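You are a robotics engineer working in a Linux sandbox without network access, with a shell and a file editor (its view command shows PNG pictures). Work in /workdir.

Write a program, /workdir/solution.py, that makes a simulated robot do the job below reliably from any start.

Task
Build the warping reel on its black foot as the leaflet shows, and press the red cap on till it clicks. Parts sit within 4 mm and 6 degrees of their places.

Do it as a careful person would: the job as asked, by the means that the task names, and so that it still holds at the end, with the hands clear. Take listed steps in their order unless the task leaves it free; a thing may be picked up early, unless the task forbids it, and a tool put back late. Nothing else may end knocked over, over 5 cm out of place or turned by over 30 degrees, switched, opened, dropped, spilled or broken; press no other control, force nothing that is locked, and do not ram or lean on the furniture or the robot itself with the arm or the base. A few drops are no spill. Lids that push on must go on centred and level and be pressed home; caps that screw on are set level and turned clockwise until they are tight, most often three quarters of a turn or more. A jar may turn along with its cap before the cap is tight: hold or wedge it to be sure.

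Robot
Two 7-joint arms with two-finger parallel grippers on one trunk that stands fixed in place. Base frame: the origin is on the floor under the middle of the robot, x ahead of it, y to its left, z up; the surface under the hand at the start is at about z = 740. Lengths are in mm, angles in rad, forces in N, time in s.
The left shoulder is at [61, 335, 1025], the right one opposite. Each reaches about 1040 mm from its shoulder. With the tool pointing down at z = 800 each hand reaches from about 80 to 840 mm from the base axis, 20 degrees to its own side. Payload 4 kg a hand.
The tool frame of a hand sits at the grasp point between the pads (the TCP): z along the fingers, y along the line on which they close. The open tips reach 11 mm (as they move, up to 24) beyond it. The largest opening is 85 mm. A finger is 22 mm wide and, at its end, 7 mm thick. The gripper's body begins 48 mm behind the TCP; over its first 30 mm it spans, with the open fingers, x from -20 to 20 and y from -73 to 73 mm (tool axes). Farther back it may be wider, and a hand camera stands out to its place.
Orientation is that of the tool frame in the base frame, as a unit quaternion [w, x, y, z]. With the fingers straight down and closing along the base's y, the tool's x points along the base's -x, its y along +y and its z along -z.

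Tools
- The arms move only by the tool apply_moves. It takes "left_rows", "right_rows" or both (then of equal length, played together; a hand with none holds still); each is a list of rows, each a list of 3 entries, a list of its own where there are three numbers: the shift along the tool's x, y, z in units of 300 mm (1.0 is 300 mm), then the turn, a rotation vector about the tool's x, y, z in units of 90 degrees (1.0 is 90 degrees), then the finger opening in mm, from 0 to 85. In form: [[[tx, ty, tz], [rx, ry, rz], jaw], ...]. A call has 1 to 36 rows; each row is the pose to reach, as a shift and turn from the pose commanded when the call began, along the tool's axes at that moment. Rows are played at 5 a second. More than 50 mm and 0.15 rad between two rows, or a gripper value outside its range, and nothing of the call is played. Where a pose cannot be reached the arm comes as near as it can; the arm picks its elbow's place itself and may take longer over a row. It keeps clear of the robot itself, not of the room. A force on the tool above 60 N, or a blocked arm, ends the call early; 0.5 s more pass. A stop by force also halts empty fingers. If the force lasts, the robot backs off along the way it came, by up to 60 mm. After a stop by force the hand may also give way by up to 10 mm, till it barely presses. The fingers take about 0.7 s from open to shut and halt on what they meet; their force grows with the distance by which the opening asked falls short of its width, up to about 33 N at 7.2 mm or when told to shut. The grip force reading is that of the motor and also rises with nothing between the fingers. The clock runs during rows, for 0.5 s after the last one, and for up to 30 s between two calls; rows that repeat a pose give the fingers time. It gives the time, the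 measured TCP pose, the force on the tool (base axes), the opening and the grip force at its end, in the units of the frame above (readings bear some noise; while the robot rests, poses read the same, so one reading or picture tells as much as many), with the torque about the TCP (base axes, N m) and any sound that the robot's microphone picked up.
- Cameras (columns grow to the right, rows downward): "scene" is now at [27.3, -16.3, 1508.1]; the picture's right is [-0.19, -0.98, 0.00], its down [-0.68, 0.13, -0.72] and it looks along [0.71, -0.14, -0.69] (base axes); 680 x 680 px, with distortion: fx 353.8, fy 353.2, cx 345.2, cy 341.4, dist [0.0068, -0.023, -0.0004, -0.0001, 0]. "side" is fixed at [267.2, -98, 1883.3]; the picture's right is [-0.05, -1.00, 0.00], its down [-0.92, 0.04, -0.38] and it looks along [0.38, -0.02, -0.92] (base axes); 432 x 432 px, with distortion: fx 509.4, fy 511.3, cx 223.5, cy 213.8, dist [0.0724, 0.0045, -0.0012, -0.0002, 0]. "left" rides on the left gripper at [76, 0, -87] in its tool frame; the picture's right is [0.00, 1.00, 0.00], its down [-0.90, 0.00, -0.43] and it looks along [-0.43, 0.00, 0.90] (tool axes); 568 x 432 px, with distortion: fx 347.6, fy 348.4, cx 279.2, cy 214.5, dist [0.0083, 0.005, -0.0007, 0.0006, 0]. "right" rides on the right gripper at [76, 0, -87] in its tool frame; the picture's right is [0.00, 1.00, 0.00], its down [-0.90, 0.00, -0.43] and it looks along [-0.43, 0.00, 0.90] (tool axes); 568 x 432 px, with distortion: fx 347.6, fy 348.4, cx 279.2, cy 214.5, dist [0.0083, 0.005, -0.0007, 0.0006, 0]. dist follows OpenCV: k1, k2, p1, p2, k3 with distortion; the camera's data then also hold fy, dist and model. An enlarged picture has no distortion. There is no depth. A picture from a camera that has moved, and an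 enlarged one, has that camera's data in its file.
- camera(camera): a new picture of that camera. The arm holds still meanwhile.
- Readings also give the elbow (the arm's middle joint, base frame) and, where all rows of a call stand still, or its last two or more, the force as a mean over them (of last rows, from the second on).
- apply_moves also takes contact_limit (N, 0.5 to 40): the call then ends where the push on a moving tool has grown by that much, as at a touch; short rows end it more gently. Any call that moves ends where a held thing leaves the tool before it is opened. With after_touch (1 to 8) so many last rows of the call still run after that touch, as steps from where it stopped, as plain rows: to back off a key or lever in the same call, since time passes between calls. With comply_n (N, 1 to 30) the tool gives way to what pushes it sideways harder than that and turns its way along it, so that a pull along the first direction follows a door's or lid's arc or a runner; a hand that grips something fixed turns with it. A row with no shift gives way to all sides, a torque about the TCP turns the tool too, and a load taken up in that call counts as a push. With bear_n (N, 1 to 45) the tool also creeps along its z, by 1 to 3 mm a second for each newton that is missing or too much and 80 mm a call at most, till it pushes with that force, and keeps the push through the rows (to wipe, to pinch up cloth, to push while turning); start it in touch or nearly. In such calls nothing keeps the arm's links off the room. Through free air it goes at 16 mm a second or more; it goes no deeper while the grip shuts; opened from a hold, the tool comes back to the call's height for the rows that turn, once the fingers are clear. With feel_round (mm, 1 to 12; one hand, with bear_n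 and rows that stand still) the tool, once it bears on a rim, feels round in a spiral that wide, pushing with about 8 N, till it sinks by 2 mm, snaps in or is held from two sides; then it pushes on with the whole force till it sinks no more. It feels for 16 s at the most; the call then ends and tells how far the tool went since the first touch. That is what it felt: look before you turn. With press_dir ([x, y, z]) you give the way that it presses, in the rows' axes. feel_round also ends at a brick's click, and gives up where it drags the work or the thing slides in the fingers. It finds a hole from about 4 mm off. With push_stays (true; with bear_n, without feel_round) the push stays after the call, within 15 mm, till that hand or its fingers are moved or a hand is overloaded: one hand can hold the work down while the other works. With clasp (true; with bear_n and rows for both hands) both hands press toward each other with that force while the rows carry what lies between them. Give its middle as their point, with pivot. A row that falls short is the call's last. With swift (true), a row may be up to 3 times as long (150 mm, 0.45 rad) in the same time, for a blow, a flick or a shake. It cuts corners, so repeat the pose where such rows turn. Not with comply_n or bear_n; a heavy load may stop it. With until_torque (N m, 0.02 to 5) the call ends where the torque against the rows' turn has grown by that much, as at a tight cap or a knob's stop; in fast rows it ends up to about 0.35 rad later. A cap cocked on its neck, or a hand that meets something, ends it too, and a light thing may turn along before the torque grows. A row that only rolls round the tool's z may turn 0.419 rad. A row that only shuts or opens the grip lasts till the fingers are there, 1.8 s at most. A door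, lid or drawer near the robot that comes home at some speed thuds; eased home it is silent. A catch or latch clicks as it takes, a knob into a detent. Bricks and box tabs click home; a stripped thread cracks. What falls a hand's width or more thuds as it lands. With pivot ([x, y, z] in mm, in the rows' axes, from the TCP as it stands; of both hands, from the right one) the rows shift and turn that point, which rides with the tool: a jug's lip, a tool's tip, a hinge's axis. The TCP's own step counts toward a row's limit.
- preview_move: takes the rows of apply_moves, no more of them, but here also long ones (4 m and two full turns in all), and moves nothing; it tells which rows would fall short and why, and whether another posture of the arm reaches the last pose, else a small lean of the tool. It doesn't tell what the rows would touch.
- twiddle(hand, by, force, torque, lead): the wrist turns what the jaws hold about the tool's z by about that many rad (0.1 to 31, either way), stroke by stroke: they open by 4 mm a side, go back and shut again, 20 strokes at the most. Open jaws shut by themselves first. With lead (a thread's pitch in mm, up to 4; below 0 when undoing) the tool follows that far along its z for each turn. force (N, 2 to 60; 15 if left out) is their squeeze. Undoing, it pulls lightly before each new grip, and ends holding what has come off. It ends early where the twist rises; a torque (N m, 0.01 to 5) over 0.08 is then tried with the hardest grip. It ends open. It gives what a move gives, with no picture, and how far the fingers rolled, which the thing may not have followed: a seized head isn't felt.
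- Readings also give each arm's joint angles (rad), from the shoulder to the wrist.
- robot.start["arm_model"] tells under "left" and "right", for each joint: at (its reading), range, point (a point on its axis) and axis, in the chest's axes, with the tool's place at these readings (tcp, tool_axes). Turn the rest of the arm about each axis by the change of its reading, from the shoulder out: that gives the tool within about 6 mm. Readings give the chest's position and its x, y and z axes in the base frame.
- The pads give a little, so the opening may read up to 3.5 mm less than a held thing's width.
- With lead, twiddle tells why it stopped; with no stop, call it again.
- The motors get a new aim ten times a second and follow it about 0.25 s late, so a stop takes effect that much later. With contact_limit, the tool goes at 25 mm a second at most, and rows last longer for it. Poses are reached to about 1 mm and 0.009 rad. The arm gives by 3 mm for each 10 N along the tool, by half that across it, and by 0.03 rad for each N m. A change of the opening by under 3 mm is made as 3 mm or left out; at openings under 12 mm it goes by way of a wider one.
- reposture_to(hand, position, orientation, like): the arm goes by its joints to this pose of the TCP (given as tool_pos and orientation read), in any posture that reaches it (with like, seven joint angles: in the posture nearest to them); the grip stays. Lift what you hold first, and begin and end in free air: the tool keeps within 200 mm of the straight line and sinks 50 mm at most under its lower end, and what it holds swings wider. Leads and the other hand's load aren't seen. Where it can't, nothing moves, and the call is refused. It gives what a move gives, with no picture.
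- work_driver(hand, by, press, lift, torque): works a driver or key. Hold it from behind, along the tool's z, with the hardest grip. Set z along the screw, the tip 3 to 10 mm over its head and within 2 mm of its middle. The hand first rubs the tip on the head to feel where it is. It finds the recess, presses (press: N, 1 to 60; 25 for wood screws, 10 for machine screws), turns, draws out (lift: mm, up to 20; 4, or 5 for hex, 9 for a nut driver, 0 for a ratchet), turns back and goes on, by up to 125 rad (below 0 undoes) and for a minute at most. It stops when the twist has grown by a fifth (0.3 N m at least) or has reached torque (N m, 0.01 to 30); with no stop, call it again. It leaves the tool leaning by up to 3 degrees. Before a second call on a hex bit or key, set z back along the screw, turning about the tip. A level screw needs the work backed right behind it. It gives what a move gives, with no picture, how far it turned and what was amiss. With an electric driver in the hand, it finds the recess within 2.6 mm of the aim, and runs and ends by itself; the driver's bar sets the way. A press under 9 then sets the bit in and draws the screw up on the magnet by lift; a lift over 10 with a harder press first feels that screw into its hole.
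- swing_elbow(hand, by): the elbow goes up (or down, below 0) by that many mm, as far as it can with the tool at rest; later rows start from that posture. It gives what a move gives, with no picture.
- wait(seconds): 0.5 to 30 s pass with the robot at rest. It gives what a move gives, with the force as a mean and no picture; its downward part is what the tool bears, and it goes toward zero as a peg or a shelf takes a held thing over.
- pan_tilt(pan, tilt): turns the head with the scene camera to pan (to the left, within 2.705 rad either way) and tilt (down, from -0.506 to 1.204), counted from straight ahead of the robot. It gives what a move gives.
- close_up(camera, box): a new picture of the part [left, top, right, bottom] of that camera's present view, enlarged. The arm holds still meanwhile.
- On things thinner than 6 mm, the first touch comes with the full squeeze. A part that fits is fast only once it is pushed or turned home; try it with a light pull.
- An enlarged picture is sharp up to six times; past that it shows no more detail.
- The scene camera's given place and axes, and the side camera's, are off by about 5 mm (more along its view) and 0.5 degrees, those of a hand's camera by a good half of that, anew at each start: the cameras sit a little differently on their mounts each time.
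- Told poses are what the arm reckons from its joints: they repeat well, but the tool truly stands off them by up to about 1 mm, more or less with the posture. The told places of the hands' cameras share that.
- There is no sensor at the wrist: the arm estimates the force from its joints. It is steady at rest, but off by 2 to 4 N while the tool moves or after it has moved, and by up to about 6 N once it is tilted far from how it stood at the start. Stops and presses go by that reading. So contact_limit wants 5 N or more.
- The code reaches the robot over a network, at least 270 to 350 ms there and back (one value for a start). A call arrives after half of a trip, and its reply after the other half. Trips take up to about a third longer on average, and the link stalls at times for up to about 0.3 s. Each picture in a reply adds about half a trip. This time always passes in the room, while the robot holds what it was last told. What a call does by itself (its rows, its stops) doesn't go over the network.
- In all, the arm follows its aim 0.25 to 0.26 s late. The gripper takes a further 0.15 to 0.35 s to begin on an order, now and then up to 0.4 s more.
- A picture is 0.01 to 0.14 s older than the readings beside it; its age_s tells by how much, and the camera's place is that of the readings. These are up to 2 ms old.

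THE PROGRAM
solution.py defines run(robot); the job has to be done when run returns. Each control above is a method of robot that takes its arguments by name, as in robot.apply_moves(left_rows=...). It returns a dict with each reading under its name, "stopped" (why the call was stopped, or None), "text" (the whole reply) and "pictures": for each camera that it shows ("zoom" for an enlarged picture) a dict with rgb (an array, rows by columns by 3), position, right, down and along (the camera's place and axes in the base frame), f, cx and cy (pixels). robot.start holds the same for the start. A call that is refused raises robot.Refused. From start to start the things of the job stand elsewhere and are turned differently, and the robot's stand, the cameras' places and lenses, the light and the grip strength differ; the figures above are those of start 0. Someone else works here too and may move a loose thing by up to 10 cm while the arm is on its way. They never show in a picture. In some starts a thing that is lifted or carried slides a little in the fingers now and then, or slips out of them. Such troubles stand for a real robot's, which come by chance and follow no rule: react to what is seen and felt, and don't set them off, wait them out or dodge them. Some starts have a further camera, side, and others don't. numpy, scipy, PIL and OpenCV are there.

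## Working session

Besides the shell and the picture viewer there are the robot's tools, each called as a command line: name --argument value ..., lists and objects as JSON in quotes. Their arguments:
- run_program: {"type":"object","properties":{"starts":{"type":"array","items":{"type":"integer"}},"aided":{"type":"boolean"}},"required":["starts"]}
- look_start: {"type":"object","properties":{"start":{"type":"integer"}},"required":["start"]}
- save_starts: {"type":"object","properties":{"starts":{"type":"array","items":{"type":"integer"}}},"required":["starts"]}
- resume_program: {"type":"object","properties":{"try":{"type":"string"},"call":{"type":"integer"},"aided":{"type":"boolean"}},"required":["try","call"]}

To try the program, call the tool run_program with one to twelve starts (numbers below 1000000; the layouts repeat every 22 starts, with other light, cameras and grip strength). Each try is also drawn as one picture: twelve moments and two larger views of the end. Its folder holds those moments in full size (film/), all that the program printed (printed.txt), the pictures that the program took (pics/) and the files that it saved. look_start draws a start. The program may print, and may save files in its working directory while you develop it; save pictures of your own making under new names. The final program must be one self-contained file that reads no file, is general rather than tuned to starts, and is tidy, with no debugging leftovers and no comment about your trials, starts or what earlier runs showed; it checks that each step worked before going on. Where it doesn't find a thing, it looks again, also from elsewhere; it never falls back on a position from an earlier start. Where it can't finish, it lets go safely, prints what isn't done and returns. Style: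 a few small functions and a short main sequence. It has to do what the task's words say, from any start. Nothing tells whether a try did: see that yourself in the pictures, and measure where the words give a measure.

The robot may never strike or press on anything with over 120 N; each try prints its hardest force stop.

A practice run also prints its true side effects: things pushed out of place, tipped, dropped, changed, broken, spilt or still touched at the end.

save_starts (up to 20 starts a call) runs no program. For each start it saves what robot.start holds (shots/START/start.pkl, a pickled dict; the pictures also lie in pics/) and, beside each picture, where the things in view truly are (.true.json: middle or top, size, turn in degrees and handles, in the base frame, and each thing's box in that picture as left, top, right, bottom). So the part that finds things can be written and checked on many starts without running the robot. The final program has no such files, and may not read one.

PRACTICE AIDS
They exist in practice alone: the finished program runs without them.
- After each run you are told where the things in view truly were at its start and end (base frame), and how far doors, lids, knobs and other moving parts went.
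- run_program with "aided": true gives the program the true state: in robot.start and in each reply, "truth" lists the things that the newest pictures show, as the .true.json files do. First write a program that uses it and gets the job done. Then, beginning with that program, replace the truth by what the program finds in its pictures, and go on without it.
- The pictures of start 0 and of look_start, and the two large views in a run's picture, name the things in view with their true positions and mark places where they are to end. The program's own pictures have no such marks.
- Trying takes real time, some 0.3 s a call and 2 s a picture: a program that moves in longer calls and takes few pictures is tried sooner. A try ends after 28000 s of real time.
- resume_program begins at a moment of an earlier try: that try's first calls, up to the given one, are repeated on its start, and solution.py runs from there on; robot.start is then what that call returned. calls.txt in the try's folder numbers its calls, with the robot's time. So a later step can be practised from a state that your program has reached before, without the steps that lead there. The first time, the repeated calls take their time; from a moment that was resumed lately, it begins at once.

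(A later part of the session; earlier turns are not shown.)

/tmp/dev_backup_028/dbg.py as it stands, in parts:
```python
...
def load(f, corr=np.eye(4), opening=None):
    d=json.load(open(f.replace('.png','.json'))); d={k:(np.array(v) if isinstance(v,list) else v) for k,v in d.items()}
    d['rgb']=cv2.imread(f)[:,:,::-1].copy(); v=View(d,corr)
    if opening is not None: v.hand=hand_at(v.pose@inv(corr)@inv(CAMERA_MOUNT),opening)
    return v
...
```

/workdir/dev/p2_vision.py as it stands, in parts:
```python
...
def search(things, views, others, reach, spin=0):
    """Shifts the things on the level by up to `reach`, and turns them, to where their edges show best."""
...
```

```bash
cd /workdir; python3 - <<'E'
import re,glob
for f in sorted(glob.glob('runs/02[2-9]*/printed.txt')+glob.glob('runs/03*/printed.txt')):
    L=open(f).read().splitlines()
    for k,l in enumerate(L):
        m=re.search(r'#(\d+)\]    travel (left|right) (\[.*?\]) now (\S+)',l)
        if m and eval(m[3]) and max(eval(m[3]))<0.3:
            nxt=next((x for x in L[k+1:] if 'CPU' not in x),'')
            print(f[5:17],m[1],m[2],len(eval(m[3])),max(eval(m[3])),'now',m[4],'|',nxt[10:50])
E
python3 -c "
import pickle,numpy as np;print(np.array(pickle.load(open('/workdir/shots/234/start.pkl','rb'))['arm_model']['left']['range']).round(2).tolist())"
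```

```text
024_start18/ 44 right 15 -0.47 now 1.07 |  held bearing ring [470.3, -114.0, 960.6
028_start23/ 50 right 18 0.21 now 0.64 |  held bearing ring [576.5, -87.8, 961.1]
031_start234 123 left 28 -0.54 now -0.18 | and was held up on its way
031_start234 127 left 36 -0.54 now -0.21 | and was held up on its way
031_start234 131 left 26 -0.56 now -0.22 | and was held up on its way
031_start234 135 left 36 -0.55 now -0.24 | ] END wall 602 cpu 84
031_start253 433 left 18 0.27 now 0.39 | 4]    fit take cross arm [512.0, 135.8, 
[[-3.05, 3.05], [-2.2, 2.2], [-3.05, 3.05], [0.03, 2.53], [-3.05, 3.05], [-2.04, 2.04], [-3.05, 3.05]]
```

```bash
cd /workdir; ls dev; wc -l dev/p[0-9]_*.py; cat dev/build.sh; cat dev/ed.py
```

```text
base0.py
brief.sh
brief2.sh
build.sh
dbg.py
ed.py
env.py
footer.py
margins.py
mc.py
mock.py
mockall.sh
mont.py
p1_geom.py
p2_vision.py
p3_find.py
p4_hand.py
p5_grip.py
p6_bench.py
p7_job.py
pic.py
  291 dev/p1_geom.py
  266 dev/p2_vision.py
  300 dev/p3_find.py
  315 dev/p4_hand.py
  125 dev/p5_grip.py
  301 dev/p6_bench.py
  334 dev/p7_job.py
 1932 total
#!/bin/bash
# build.sh [final | nosave | path/to/bench_N.z]
cd /workdir; cat dev/p[0-9]_*.py > solution.py
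if [ "$1" != final ]; then python3 - "$1" <<'E' >> solution.py
import sys,base64,os
a=sys.argv[1]; st=base64.b64encode(open(a,'rb').read()).decode() if os.path.isfile(a) else ''
print(open('dev/footer.py').read().replace('__SAVE__',str(a!='nosave')).replace('__STATE__',st).replace('__DROPS__',os.environ.get('DROPS','{}')))
E
fi
python3 -c "import ast;ast.parse(open('/workdir/solution.py').read())"; wc -l solution.py
def sub(f,a,b,n=1):
    f='/workdir/dev/'+f; s=open(f).read(); assert s.count(a)>=1,(f,a); assert n!=1 or s.count(a)==1,('many',f,a); open(f,'w').write(s.replace(a,b))
def block(f,start,end,new):
    f='/workdir/dev/'+f; s=open(f).read(); a=s.index(start); b=s.index(end,a+1) if end else len(s); open(f,'w').write(s[:a]+new+s[b:])
```

```bash
cd /workdir; cat dev/p1_geom.py dev/p4_hand.py
```

```text
"""Builds the warping reel: ring, lower cross, four staves, upper cross, cap.

Every part is found by its colour and measured by fitting its edges to pictures of a hand camera.
Just before it goes on, the held part and its seat are measured in the same picture.
Lengths are in mm, angles in degrees; a pose is a 4 x 4 matrix in the base frame.
"""
from contextlib import suppress
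from functools import cached_property, lru_cache, partial
from itertools import accumulate, chain, islice, product

import cv2
import numpy as np
from numpy.linalg import inv, norm
from scipy.optimize import least_squares
from scipy.spatial import ConvexHull, KDTree
from scipy.spatial.transform import Rotation

TABLE_Z = 740.0
UP = np.array([0.0, 0.0, 1.0])


# ---------------------------------------------------------------- poses

def frame(at=(0, 0, 0), axes=np.eye(3)):
    pose = np.eye(4)
    pose[:3, :3], pose[:3, 3] = axes, at
    return pose


def shift(x=0.0, y=0.0, z=0.0):
    return frame((x, y, z))


def turn(x=0.0, y=0.0, z=0.0, about=(0, 0, 0)):
    """The turn by a rotation vector about a point."""
    axes = Rotation.from_rotvec([x, y, z], degrees=True).as_matrix()
    return frame(about - axes @ about, axes)


def turn_of(pose):
    return Rotation.from_matrix(pose[:3, :3]).as_rotvec(degrees=True)


def carry(pose, points):
    return np.asarray(points, float) @ pose[:3, :3].T + pose[:3, 3]


def unit(vectors):
    return vectors / np.maximum(norm(vectors, axis=-1, keepdims=True), 1e-9)


def bearing(vector):
    return np.degrees(np.arctan2(vector[1], vector[0]))


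def angle_between(a, b):
    return np.degrees(np.arccos(np.clip(unit(a) @ unit(b), -1, 1)))


def wrapped(angle, period=360.0):
    return (angle + period / 2) % period - period / 2


def between(start, end, share):
    """The pose that lies this share of the straight way from one pose to another."""
    axes = start[:3, :3] @ turn(*(share * turn_of(inv(start) @ end)))[:3, :3]
    return frame(start[:3, 3] + share * (end[:3, 3] - start[:3, 3]), axes)


def span(start, end):
    """How far apart two poses are, with each degree of turn counted as 3 mm."""
    way = inv(start) @ end
    return norm(way[:3, 3]) + 3 * norm(turn_of(way))


def heading_of(tool):
    """The side of the tool that the camera is on."""
    return bearing(tool[:3, 1]) + 90


def aside(tool, swing, way, rise=0.0):
    """The tool's pose, raised and shifted on the level at an angle to its heading."""
    return frame(carry(turn(z=heading_of(tool) + swing), (way, 0, rise))) @ tool


def pointing(heading, tilt):
    """Tool axes with the fingers tilted from straight down toward a heading, and the camera on top."""
    return turn(z=heading) @ turn(y=-tilt) @ turn(x=180)


# ---------------------------------------------------------------- shapes

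def line(start, end, spacing):
    """Points along a line, each followed by its direction."""
    start, end = np.asarray(start, float), np.asarray(end, float)
    count = max(int(round(norm(end - start) / spacing)), 1)
    points = start + np.outer((np.arange(count) + 0.5) / count, end - start)
    return np.hstack([points, np.tile(unit(end - start), (count, 1))])


def circle(radius, z, x=0.0, count=None):
    """Points round a level circle, each followed by its direction."""
    count = count or int(np.clip(8 * radius, 24, 96))
    angle = np.arange(count) * 2 * np.pi / count
    cos, sin, zero = np.cos(angle), np.sin(angle), np.zeros(count)
    return np.c_[x + radius * cos, radius * sin, zero + z, -sin, cos, zero]


def box(xs, ys, zs):
    return np.array(list(product(xs, ys, zs)), float)


def ball(centre, radius):
    return centre + radius * np.vstack([np.eye(3), -np.eye(3)])


def prism_edges(outline, half_width, spacing):
    """The edges of an outline in x and z that is drawn out along y."""
    edges = [line((x, -half_width, z), (x, half_width, z), spacing / 1.5) for x, z in outline]
    for (x0, z0), (x1, z1), y in zip(outline * 2, (outline[1:] + outline[:1]) * 2,
                                     np.repeat([-half_width, half_width], len(outline))):
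        edges.append(line((x0, y, z0), (x1, y, z1), spacing))
    return np.vstack(edges)


class Shape:
    """A solid made of convex pieces, each given by its corners, with the edges that show in a picture."""

    def __init__(self, pieces, edges=np.empty((0, 6)), name="", colour=""):
        self.pieces, self.sharp_edges, self.name, self.colour = pieces, edges, name, colour
        self.hulls = [ConvexHull(piece) for piece in pieces]
        self.planes = [np.unique(hull.equations.round(4), axis=0) for hull in self.hulls]
        self.corners = np.vstack(pieces)

    @cached_property
    def skin(self):
        """Points on the surface, close enough together to test for collisions."""
        points = [self.corners]
        for hull in self.hulls:
            ends = {tuple(sorted((face[k], face[k - 1]))) for face in hull.simplices for k in range(3)}
            points += [line(hull.points[a], hull.points[b], 8)[:, :3] for a, b in ends]
        points = np.vstack(points)
        cells = np.unique(np.floor(points / 5), axis=0, return_index=True)[1]
        return np.vstack([self.corners, points[cells]])

    def edges(self, eye):
        return self.sharp_edges

    def gap(self, points):
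        """How far each point is outside the solid, or somewhat less."""
        return np.min([(points @ planes[:, :3].T + planes[:, 3]).max(1) for planes in self.planes], axis=0)

    def hides(self, points, eye, swell):
        """Which points lie behind the solid, swollen by a margin, as seen from the eye."""
        hidden = np.zeros(len(points), bool)
        for planes in self.planes:
            outside = points @ planes[:, :3].T + planes[:, 3] - swell
            slope = (eye - points) @ planes[:, :3].T
            crossing = -outside / np.where(np.abs(slope) < 1e-9, 1e-9, slope)
            enter = np.where(slope < 0, crossing, 0).max(1)
            leave = np.where(slope >= 0, crossing, 0.85).min(1)
            hidden |= np.maximum(enter, 0) < np.minimum(leave, 0.85)
        return hidden


class Turned(Shape):
    """A solid of revolution about z, given as convex sections, each a list of (radius, z)."""

    def __init__(self, sections, bores=(), name="", colour=""):
        self.sections = sections
        pieces = [np.vstack([circle(r, z, count=20)[:, :3] for r, z in section]) for section in sections]
        rims = sorted({rim for section in sections for rim in section} | set(bores))
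        super().__init__(pieces, np.vstack([circle(r, z) for r, z in rims]), name, colour)

    def edges(self, eye):
        """The rims, and the outlines of the walls as seen from the eye."""
        edges = [self.sharp_edges]
        for section in self.sections:
            for (r0, z0), (r1, z1) in zip(section, section[1:]):
                cos = (r0 + (r1 - r0) * (eye[2] - z0) / (z1 - z0)) / max(norm(eye[:2]), 1e-6)
                for side in (-1, 1) if abs(cos) < 1 else ():
                    angle = np.arctan2(eye[1], eye[0]) + side * np.arccos(cos)
                    x, y = np.cos(angle), np.sin(angle)
                    spacing = 2.5 if z1 - z0 > 30 else 1.0
                    edges.append(line((r0 * x, r0 * y, z0), (r1 * x, r1 * y, z1), spacing))
        return np.vstack(edges)


class Thing:
    """A shape at a pose; `sure` tells that the pose was measured from close by, and `score` how well it showed."""

    def __init__(self, shape, pose):
        self.shape, self.pose, self.sure, self.score = shape, pose, False, 1.0

    @property
    def at(self):
        return self.pose[:3, 3]

    def gap(self, points):
        """The least distance of these points from the thing, up to 30 mm."""
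        local = carry(inv(self.pose), points)
        corners = self.shape.corners
        near = local[((local > corners.min(0) - 30) & (local < corners.max(0) + 30)).all(1)]
        return min(self.shape.gap(near).min(), 30.0) if len(near) else 30.0

    def clearance(self, others):
        skin = carry(self.pose, self.shape.skin)
        gaps = [other.gap(skin) for other in others]
        gaps += [self.gap(carry(other.pose, other.shape.skin)) for other, gap in zip(others, gaps) if gap < 30]
        return min(gaps, default=30.0)

    def corners(self):
        return carry(self.pose, self.shape.corners)

    def lowest(self):
        return self.corners()[:, 2].min()

    def surroundings(self, margin):
        return np.vstack([self.corners() + step for step in ball(0, margin)])

    def hides(self, points, eye, swell):
        back = inv(self.pose)
        return self.shape.hides(carry(back, points), carry(back, eye), swell)


# ---------------------------------------------------------------- the parts of the kit and the hand

HOLE_X, NOTCH_X = 116.0, 13.7
BOSS_TOP, AXLE_TOP = 26.0, 202.0
LOWER_CROSS, UPPER_CROSS, CAP_LEVEL = BOSS_TOP + 17, BOSS_TOP + 155, AXLE_TOP - 1

FOOT = Turned([[(76, 0), (78, 13), (31, 19)], [(31, 19), (27, BOSS_TOP)],
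               [(5, BOSS_TOP), (5, 190.5), (4, 191.5)], [(3, 191.5), (3, 200), (2, AXLE_TOP)]],
              name="foot", colour="grey")
FOOT_RIM = circle(78, 13)[:, :3]
RING = Turned([[(26.9, -4), (26.9, 4)]], [(5.3, -4), (5.3, 4)], "bearing ring", "white")
STAVE = Turned([[(2.5, -76), (5, -71), (5, -60)], [(9, -60), (9, 60)], [(5, 60), (5, 71), (2.5, 76)]],
               name="stave", colour="tan")
CAP = Turned([[(11, -9), (11, 4.6), (6.8, 9)]], [(3.3, -9)], "cap", "red")
ARM = Shape([box((-130, -NOTCH_X), (-13, 13), (-9, 9)), box((NOTCH_X, 130), (-13, 13), (-9, 9)),
             box((-20, 20), (-13, 13), (-9, 0))],
            np.vstack([prism_edges([(-130, -9), (130, -9), (130, 9), (NOTCH_X, 9), (NOTCH_X, 0), (-NOTCH_X, 0),
                                    (-NOTCH_X, 9), (-130, 9)], 13, 3)]
                      + [circle(5.6, z, x) for x, top in ((-HOLE_X, 9), (0, 0), (HOLE_X, 9)) for z in (-9, top)]),
            "cross arm", "orange")
ARM_MIDDLE = Shape(ARM.pieces, ARM.sharp_edges[np.abs(ARM.sharp_edges[:, 0]) < 15])
ARM_END = Shape([box((-40, 14), (-13, 13), (-9, 9))],
                ARM.sharp_edges[ARM.sharp_edges[:, 0] > HOLE_X - 25] - (HOLE_X, 0, 0, 0, 0, 0))
CAP_ENDS = Shape(CAP.pieces, np.vstack([circle(6.8, 9), circle(3.3, -9, count=54)]))
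DETAILS = {ARM: ARM_MIDDLE, STAVE: Turned(STAVE.sections[::2]), CAP: CAP_ENDS}
AXLE_TIP = Turned([[(5, 188), *FOOT.sections[2][1:]], FOOT.sections[3]])
RACK = Shape([box((-105, 105), (-80, 80), (0, 6)), box((-15, 93), (-55, 55), (6, 24))],
             np.vstack([prism_edges([(-105, 0), (105, 0), (105, 6), (-105, 6)], 80, 5),
                        prism_edges([(-15, 6), (93, 6), (93, 24), (-15, 24)], 55, 5)]), "rack", "tan")
RACK_HOLES = [(x, y, 84.0) for x in (10, 68) for y in (-30, 30)]
LEAFLET = Shape([np.vstack([box((0, 193), (-210, 210), (0,)), box((94, 99), (-210, 210), (265,))])],
                prism_edges([(0, 0), (96, 265)], 210, 8))

CAMERA_MOUNT = shift(76, 0, -87) @ turn(y=-25.5) @ turn(z=90)
UPPER_ARM, FOREARM, WRIST_BEHIND = 420.8, 314.3, 309.5


def tip_reach(opening):
    """How far the finger tips, which move on an arc, reach beyond the TCP."""
    return 23.0 + 57.15 * (np.sqrt(1 - (opening / 114.3 - 0.103) ** 2) - 0.995)


@lru_cache
def finger_tips(opening):
    tip, half = tip_reach(opening), opening / 2
    return Shape([box((-11, 11), (half, half + 7.5), (tip - 38, tip)) * (1, side, 1) for side in (-1, 1)])


@lru_cache
def hand_body(opening):
    """The hand without its finger tips: links, body, cameras and wrist."""
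    tip, half = tip_reach(opening), opening / 2
    link = np.vstack([box((-14, 14), (half + 1, half + 10), (tip - 35,)),
                      box((-14, 14), (half + 1, half + 32), (tip - 48, tip - 57)),
                      box((-20, 20), (5, 62 + opening / 9), (-64, -92))])
    barrel = [np.vstack([circle(r, z, count=10)[:, :3] for z in zs])
              for r, zs in ((42, (-90, -150)), (46, (-150, -260)), (62, (-260, -365)))]
    return Shape([link, link * (1, -1, 1), box((-20, 20), (-25, 25), (-90, -48)), *barrel,
                  carry(CAMERA_MOUNT, box((-20, 20), (-14, 14), (-27, 0))), box((30, 78), (-8, 8), (-130, -100)),
                  box((30, 86), (-48, 48), (-170, -135)), box((-55, -30), (-18, 18), (-120, -76))])


def hand_at(pose, opening):
    return [Thing(finger_tips(round(opening)), pose), Thing(hand_body(round(opening)), pose)]


# ---------------------------------------------------------------- the hands

class Trouble(Exception):
    """A step went wrong, and has to be tried afresh."""


def width_across(shape, tool):
    """How wide a part is between the fingers, given the tool's pose in the part's own axes."""
    return {RING: 54, STAVE: 18, CAP: 22}.get(shape) or (26 if abs(tool[1, 1]) > 0.7 else 18)


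class Linkage:
    """The joints of an arm. It follows rows with the least turn of its joints, so its posture can be foreseen."""

    def __init__(self, model, chest):
        self.zero, self.ends = np.array(model["at"]), np.array(model["range"])
        self.points, self.axes = carry(chest, model["point"]), unit(np.array(model["axis"])) @ chest[:3, :3].T
        self.tool = chest @ frame(model["tcp"], np.transpose(model["tool_axes"]))

    def place(self, joints):
        """The tool's pose, a point on each joint's axis, and how each joint moves the tool."""
        turns = Rotation.from_rotvec(self.axes * (joints - self.zero)[:, None]).as_matrix()
        steps = [frame(point - axes @ point, axes) for point, axes in zip(self.points, turns)]
        links = np.array(list(accumulate(steps, np.matmul)))
        tool, axes = links[-1] @ self.tool, np.einsum("kij,kj->ki", links[:, :3, :3], self.axes)
        points = np.einsum("kij,kj->ki", links[:, :3, :3], self.points) + links[:, :3, 3]
        return tool, points, np.hstack([np.cross(axes, tool[:3, 3] - points) / 300, axes])

    def leeway(self, joints, poses, sway):
        """At each of these poses, how far (in rad) the joints are from their ends and the elbow from hanging low.

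        `sway` first moves the elbow aside, to allow for what can't be foreseen.
        """
        joints, leeway = joints + sway * np.linalg.svd(self.place(joints)[2].T)[2][-1], []
        for pose in poses:
            for _ in range(2):
                tool, points, slope = self.place(joints)
                miss = np.r_[(pose - tool)[:3, 3] / 300, np.radians(turn_of(pose @ inv(tool)))]
                joints += slope @ np.linalg.solve(slope.T @ slope + 0.001 * np.eye(6), miss)
            upper_arm, reach = points[[3, 5]] - points[1]
            droop = np.radians(angle_between(np.cross(reach, upper_arm), np.cross(reach, UP)))
            room = np.minimum(joints - self.ends[:, 0], self.ends[:, 1] - joints) * (1, 1, 1, 5, 1, 3, 1)
            leeway.append(min(room.min(), 1.7 - droop))
        return np.array(leeway)


class Hand:
    """One arm with its gripper and its camera. Both hands share the newest readings."""

    def __init__(self, robot, name, readings):
        self.robot, self.name, self.readings = robot, name, readings
        self.side = 1 if name == "left" else -1
        chest = frame(readings["chest position"], np.transpose(readings["chest axes"]))
        self.linkage = Linkage(robot.start["arm_model"][name], chest)
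        self.shoulder = self.linkage.points[1]
        self.aim, self.opening = self.pose, 85.0
        self.correction = np.eye(4)
        self.held, self.grip, self.heard = None, None, set()
        self.rest = shift(400, 560 * self.side, 1030) @ pointing(30 * self.side, 15)

    @property
    def pose(self):
        w, x, y, z = self.readings[self.name + "_orientation"]
        return frame(self.readings[self.name + "_tool_pos"], Rotation.from_quat([x, y, z, w]).as_matrix())

    @property
    def width(self):
        return self.readings[self.name + "_gripper_width"]

    @property
    def joints(self):
        return np.array(self.readings[self.name + "_joint angles"])

    def note(self, reply):
        self.readings.update(reply)
        self.heard |= {sound for sound in ("snap", "click") if sound in reply["text"]}
        if self.held:
            self.held.pose = self.pose @ self.grip
        return reply

    def play(self, poses, **options):
        """Plays the poses as rows; tells whether they ran to the end."""
        rows = []
        for pose in poses:
            way = inv(self.aim) @ pose
            rows.append([list(way[:3, 3] / 300), list(turn_of(way) / 90), float(self.opening)])
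        reply = self.note(self.robot.apply_moves(**{self.name + "_rows": rows}, **options))
        if not (reply["stopped"] or options) and span(poses[-1], self.pose) > 5:
            self.note(self.robot.wait(seconds=0.5))
        miss = inv(poses[-1]) @ self.pose
        arrived = not reply["stopped"] and norm(miss[:3, 3]) < 5 and norm(turn_of(miss)) < 3
        if arrived and "bear_n" not in options:
            self.aim = poses[-1]
        elif options and "measured one" not in str(reply["stopped"]) and norm(turn_of(miss)) < 1:
            self.aim = frame(self.pose[:3, 3], poses[-1][:3, :3])
        else:
            self.aim = self.pose
        if self.held and (self.width < width_across(self.held.shape, inv(self.grip)) - 5
                          or "left the tool" in str(reply["stopped"])):
            part, self.held = self.held, None
            raise Trouble(f"the {part.shape.name} slipped out of the fingers")
        return arrived

    def move(self, *targets, step=45.0, pause=0):
        """Moves straight from pose to pose, starting and ending softly; tells whether it got there."""
        poses = []
        for start, end in zip((self.aim, *targets), targets):
            way = inv(start) @ end
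            count = int(np.ceil(1.57 * max(norm(way[:3, 3]) / step, norm(turn_of(way)) / 8) - 0.01))
            poses += [between(start, end, (1 - np.cos(np.pi * (k + 1) / count)) / 2) for k in range(count)]
            poses += [end] * (count > 0 and end is not targets[-1])
        poses += [targets[-1]] * pause
        return all(self.play(poses[k:k + 36]) for k in range(0, len(poses), 36))

    def feel_to(self, target, force, speed=25.0):
        """Moves toward a pose till the push grows by a force; tells whether the way was free."""
        count = int(np.ceil(span(self.aim, target) / (speed / 5) + 0.01))
        poses = [between(self.aim, target, (k + 1) / count) for k in range(count)]
        return all(self.play(poses[k:k + 36], contact_limit=force) for k in range(0, count, 36))

    def feel(self, way, force, speed=25.0):
        return self.feel_to(frame(way) @ self.aim, force, speed)

    def press(self, force, **options):
        """Pushes straight down with a force."""
        self.play([self.aim] * 6, bear_n=force, press_dir=list(-self.aim[2, :3]), **options)

    def wriggle(self, depth, radius=2.4):
        """Goes down on a narrow helix, so that edges which lie on each other find their gap without force."""
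        steps = [turn(z=45 * k) @ shift(radius * min(k / 3, 1, (34 - k) / 3), 0, -depth * k / 34) for k in range(1, 35)]
        return self.play([frame(step[:3, 3]) @ self.aim for step in steps], contact_limit=16)

    def settle(self, target, within=0.35):
        """Corrects what the arm's joints leave over, till the measured pose is the target."""
        for gain in (1.0, 0.8, 0.7, 0.7, 0.6):
            miss = inv(self.pose) @ target
            if norm(miss[:3, 3]) < within and norm(turn_of(miss)) < 0.4:
                break
            self.play([between(self.aim, self.aim @ miss, gain)] * 2)
        self.take_bearings()

    def take_bearings(self):
        """Reckons from the measured place again, so that small errors of the rows don't add up."""
        self.aim = frame(self.pose[:3, 3], self.aim[:3, :3])

    def set_fingers(self, opening):
        self.opening = opening
        self.play([self.aim] * 3)

    def facing(self, pose):
        """How far the tool is rolled from having its camera away from the shoulder."""
        return wrapped(heading_of(pose) - self.outward(pose[:3, 3] - WRIST_BEHIND * pose[:3, 2]))

    def reaches(self, pose, spare=17.0):
        """Whether the arm, with its elbow up, gets to a pose with some reach to spare."""
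        wrist = pose[:3, 3] - WRIST_BEHIND * pose[:3, 2] - self.shoulder
        length = norm(wrist)
        if not 260 + spare < length < UPPER_ARM + FOREARM - spare or wrist[0] < 140:
            return False
        along = (length ** 2 + FOREARM ** 2 - UPPER_ARM ** 2) / (2 * length)
        forearm = along * unit(wrist) - np.sqrt(FOREARM ** 2 - along ** 2) * unit(UP - wrist * wrist[2] / length ** 2)
        return angle_between(forearm, pose[:3, 2]) < 120 - spare / 2 and abs(self.facing(pose)) < 160 - spare

    def outward(self, point):
        """The heading from the shoulder to a point."""
        return bearing(point - self.shoulder)

    def solids(self, pose, opening=None):
        """The hand at a pose with what it holds, or empty with a given opening."""
        if opening is not None:
            return hand_at(pose, opening)
        if self.held:
            return [*hand_at(pose, self.width), Thing(self.held.shape, pose @ self.grip)]
        return hand_at(pose, self.opening)

    def clearance(self, pose, things, opening=None):
        """The least distance of the hand at a pose, and of what it holds, from the things and the table."""
        return min(min(solid.clearance(things), solid.lowest() - TABLE_Z) for solid in self.solids(pose, opening))

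    def at_height(self, pose, height):
        """The pose with its lowest point this high over the table, drawn in as far as the arm's reach requires."""
        rise = TABLE_Z + height - min(solid.lowest() for solid in self.solids(pose))
        pose = shift(z=rise if self.held else max(rise, 0)) @ pose
        inward = unit((self.shoulder - pose[:3, 3] + WRIST_BEHIND * pose[:3, 2]) * (1, 1, 0))
        drawn = (frame(inward * way) @ pose for way in range(0, 200, 10))
        return next((near for near in drawn if self.reaches(near)), pose)

    def ways(self, target, things):
        """The ways to the target that keep clear of the things: high with an empty hand, and low with a load."""
        start = self.aim
        ends = [(pose, self.clearance(pose, things)) for pose in (start, target)]

        def free(*poses):
            for a, b in zip(poses, poses[1:]):
                count = int(np.ceil(span(a, b) / 14))
                for k in sorted(range(1, count + 1), key=lambda k: -(k & -k)):
                    pose = between(a, b, k / count)
                    margin = min(16, *(gap - 1.5 + 0.04 * span(end, pose) for end, gap in ends))
                    if not (self.reaches(pose, 6) or span(start, pose) < 60) or self.clearance(pose, things) < margin:
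                        return False
            return True

        def way_out(pose, height):
            steps = [pose @ shift(z=-way) for way in (0, 50, 110)]
            steps += [aside(pose, swing, way) for way in (50, 100, 160) for swing in (180, 135, -135, 90, -90, 0)]
            ways = ([pose, step, self.at_height(step, height)] for step in steps)
            return next((way for way in ways if free(*way)), None)

        if span(start, target) < 260 and free(start, target):
            yield [target]
        for height in (55, 90, 130, 175, 220, 270) if self.held else (225, 270, 180, 130, 310):
            if (leave := way_out(start, height)) and (arrive := way_out(target, height)):
                yield from (leave[1:] + via + arrive[::-1] for via in self.detours(leave[-1], arrive[-1], height)
                            if free(leave[-1], *via, arrive[-1]))

    def detours(self, start, end, height):
        """Poses to pass between two others, so that the wrist can go round its straight position on either side."""
        def held(pose, swing=0, tilt=12):
            return self.at_height(frame(pose[:3, 3]) @ pointing(self.outward(pose[:3, 3]) + swing, tilt), height)

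        middle = between(start, end, 0.5)
        yield from ([], [held(middle)], [held(start), held(end)])
        for swing in (45, -45):
            yield from ([held(middle, swing, 35)], [held(start, swing, 40), held(start, swing, 10), held(end)])

    def ease(self, poses):
        """The least leeway of the arm on a way, less what it lacks at the start, or else that at the end."""
        steps = [between(a, b, share) for a, b in zip([self.aim, *poses], poses)
                 for share in np.linspace(0, 1, 2 + int(span(a, b) / 20))]
        leeway = np.min([self.linkage.leeway(self.joints, steps, sway) for sway in (-0.25, 0.25)], axis=0)
        return min(leeway.min() + max(0.45 - leeway[0], 0), leeway[-1])

    def easiest(self, target, things, onward):
        """The first way that leaves the arm in a good posture, also for the poses that follow, or else the best."""
        best, most = None, -np.inf
        for way in islice(self.ways(target, things), 18):
            ease = self.ease([*way, *onward])
            best, most = (way, ease) if ease > most + 0.05 else (best, most)
            if most > 0.35:
                break
        if best is None:
            raise Trouble(f"there is no free way for the {self.name} hand")
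        return best, most

    def way_to(self, target, things, onward):
        """The way to the target. An empty hand whose arm is wound up first rises high and unwinds it."""
        way, ease = self.easiest(target, things, onward)
        if ease < 0.1 and not self.held:
            self.move(*next(self.ways(self.at_height(self.aim, 380), things), [self.aim]))
            self.straighten()
            way, ease = self.easiest(target, things, onward)
            if ease < -0.1:
                raise Trouble(f"the {self.name} arm would run out of travel")
        return way

    def travel(self, target, things, onward=(), pause=0):
        """Goes to the target, setting out afresh if it strays without having touched anything."""
        for _ in range(2):
            if self.move(*self.way_to(target, things, onward), step=32 if self.held else 48, pause=pause):
                return self.take_bearings()
            if self.readings["stopped"]:
                break
        raise Trouble(f"the {self.name} hand was held up on its way")

    def straighten(self):
        """Goes to the rest pose by the joints, with the elbow up and the wrist unwound."""
        x, y, z, w = Rotation.from_matrix(self.rest[:3, :3]).as_quat()
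        posture = [-0.6, 0.1, 0.0, 1.9, 0.0, 0.9, 0.1]
        if np.abs(self.joints - posture).max() > 0.45 and self.pose[2, 3] > TABLE_Z + 280:
            with suppress(self.robot.Refused):
                self.note(self.robot.reposture_to(hand=self.name, position=list(self.rest[:3, 3]),
                                                  orientation=[w, x, y, z], like=posture))
                self.aim = self.pose

    def park(self, things):
        if span(self.aim, self.rest) > 20:
            self.travel(self.rest, things)
            self.straighten()

    def camera_pose(self, pose):
        return pose @ CAMERA_MOUNT @ self.correction

    def view(self, points=None):
        """A picture from the hand's camera: whole, or enlarged to show some points."""
        whole = self.robot.start["pictures"][self.name]
        part = points is not None and zoom_box(whole, self.camera_pose(self.pose), points)
        if part and part[2] - part[0] < 0.9 * whole["rgb"].shape[1]:
            picture = self.robot.close_up(camera=self.name, box=part)["pictures"]["zoom"]
        else:
            picture = self.robot.camera(camera=self.name)["pictures"][self.name]
        return View(picture, self.correction, hand_at(self.pose, self.width))

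    def viewpoints(self, point, things, distances, swing, sidestep=0.0, tilts=(28, 40, 15, 55)):
        """A pose from which the camera sees the point, or two that step aside by a share of the distance, or none."""
        for distance, tilt, off in product(distances, tilts, (0, 25, -25, 50, -50, 80, -80)):
            pose = pointing(self.outward(point) + swing + off, tilt)
            camera = self.camera_pose(pose)
            pose[:3, 3] = point - camera[:3, 3] - distance * unit(camera[:3, 2] - 0.1 * camera[:3, 1])
            stands = [pose @ shift(y=y * distance) for y in {-sidestep, sidestep}]
            if all(self.reaches(stand) and self.clearance(stand, things) > 20 and not any(
                    thing.hides(np.array([point]), self.camera_pose(stand)[:3, 3], 6)[0] for thing in things
                    if thing.gap([point]) > 8) for stand in stands):
                return sorted(stands, key=lambda stand: norm(stand[:3, 3] - self.aim[:3, 3]))
        return []


def zoom_box(picture, camera_pose, points):
    """The part of a camera's picture that shows these points."""
    size, local = np.array(picture["rgb"].shape[1::-1]), carry(inv(camera_pose), points)
    pixels = picture["f"] * local[:, :2] / np.maximum(local[:, 2:], 1) + (picture["cx"], picture["cy"])
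    half = size / 2 * np.clip((np.ptp(pixels, axis=0) / size).max(), 1 / 6, 1)
    middle = np.clip((pixels.min(0) + pixels.max(0)) / 2, half, size - half)
    return [int(round(value)) for value in (*(middle - half), *(middle + half))]
```

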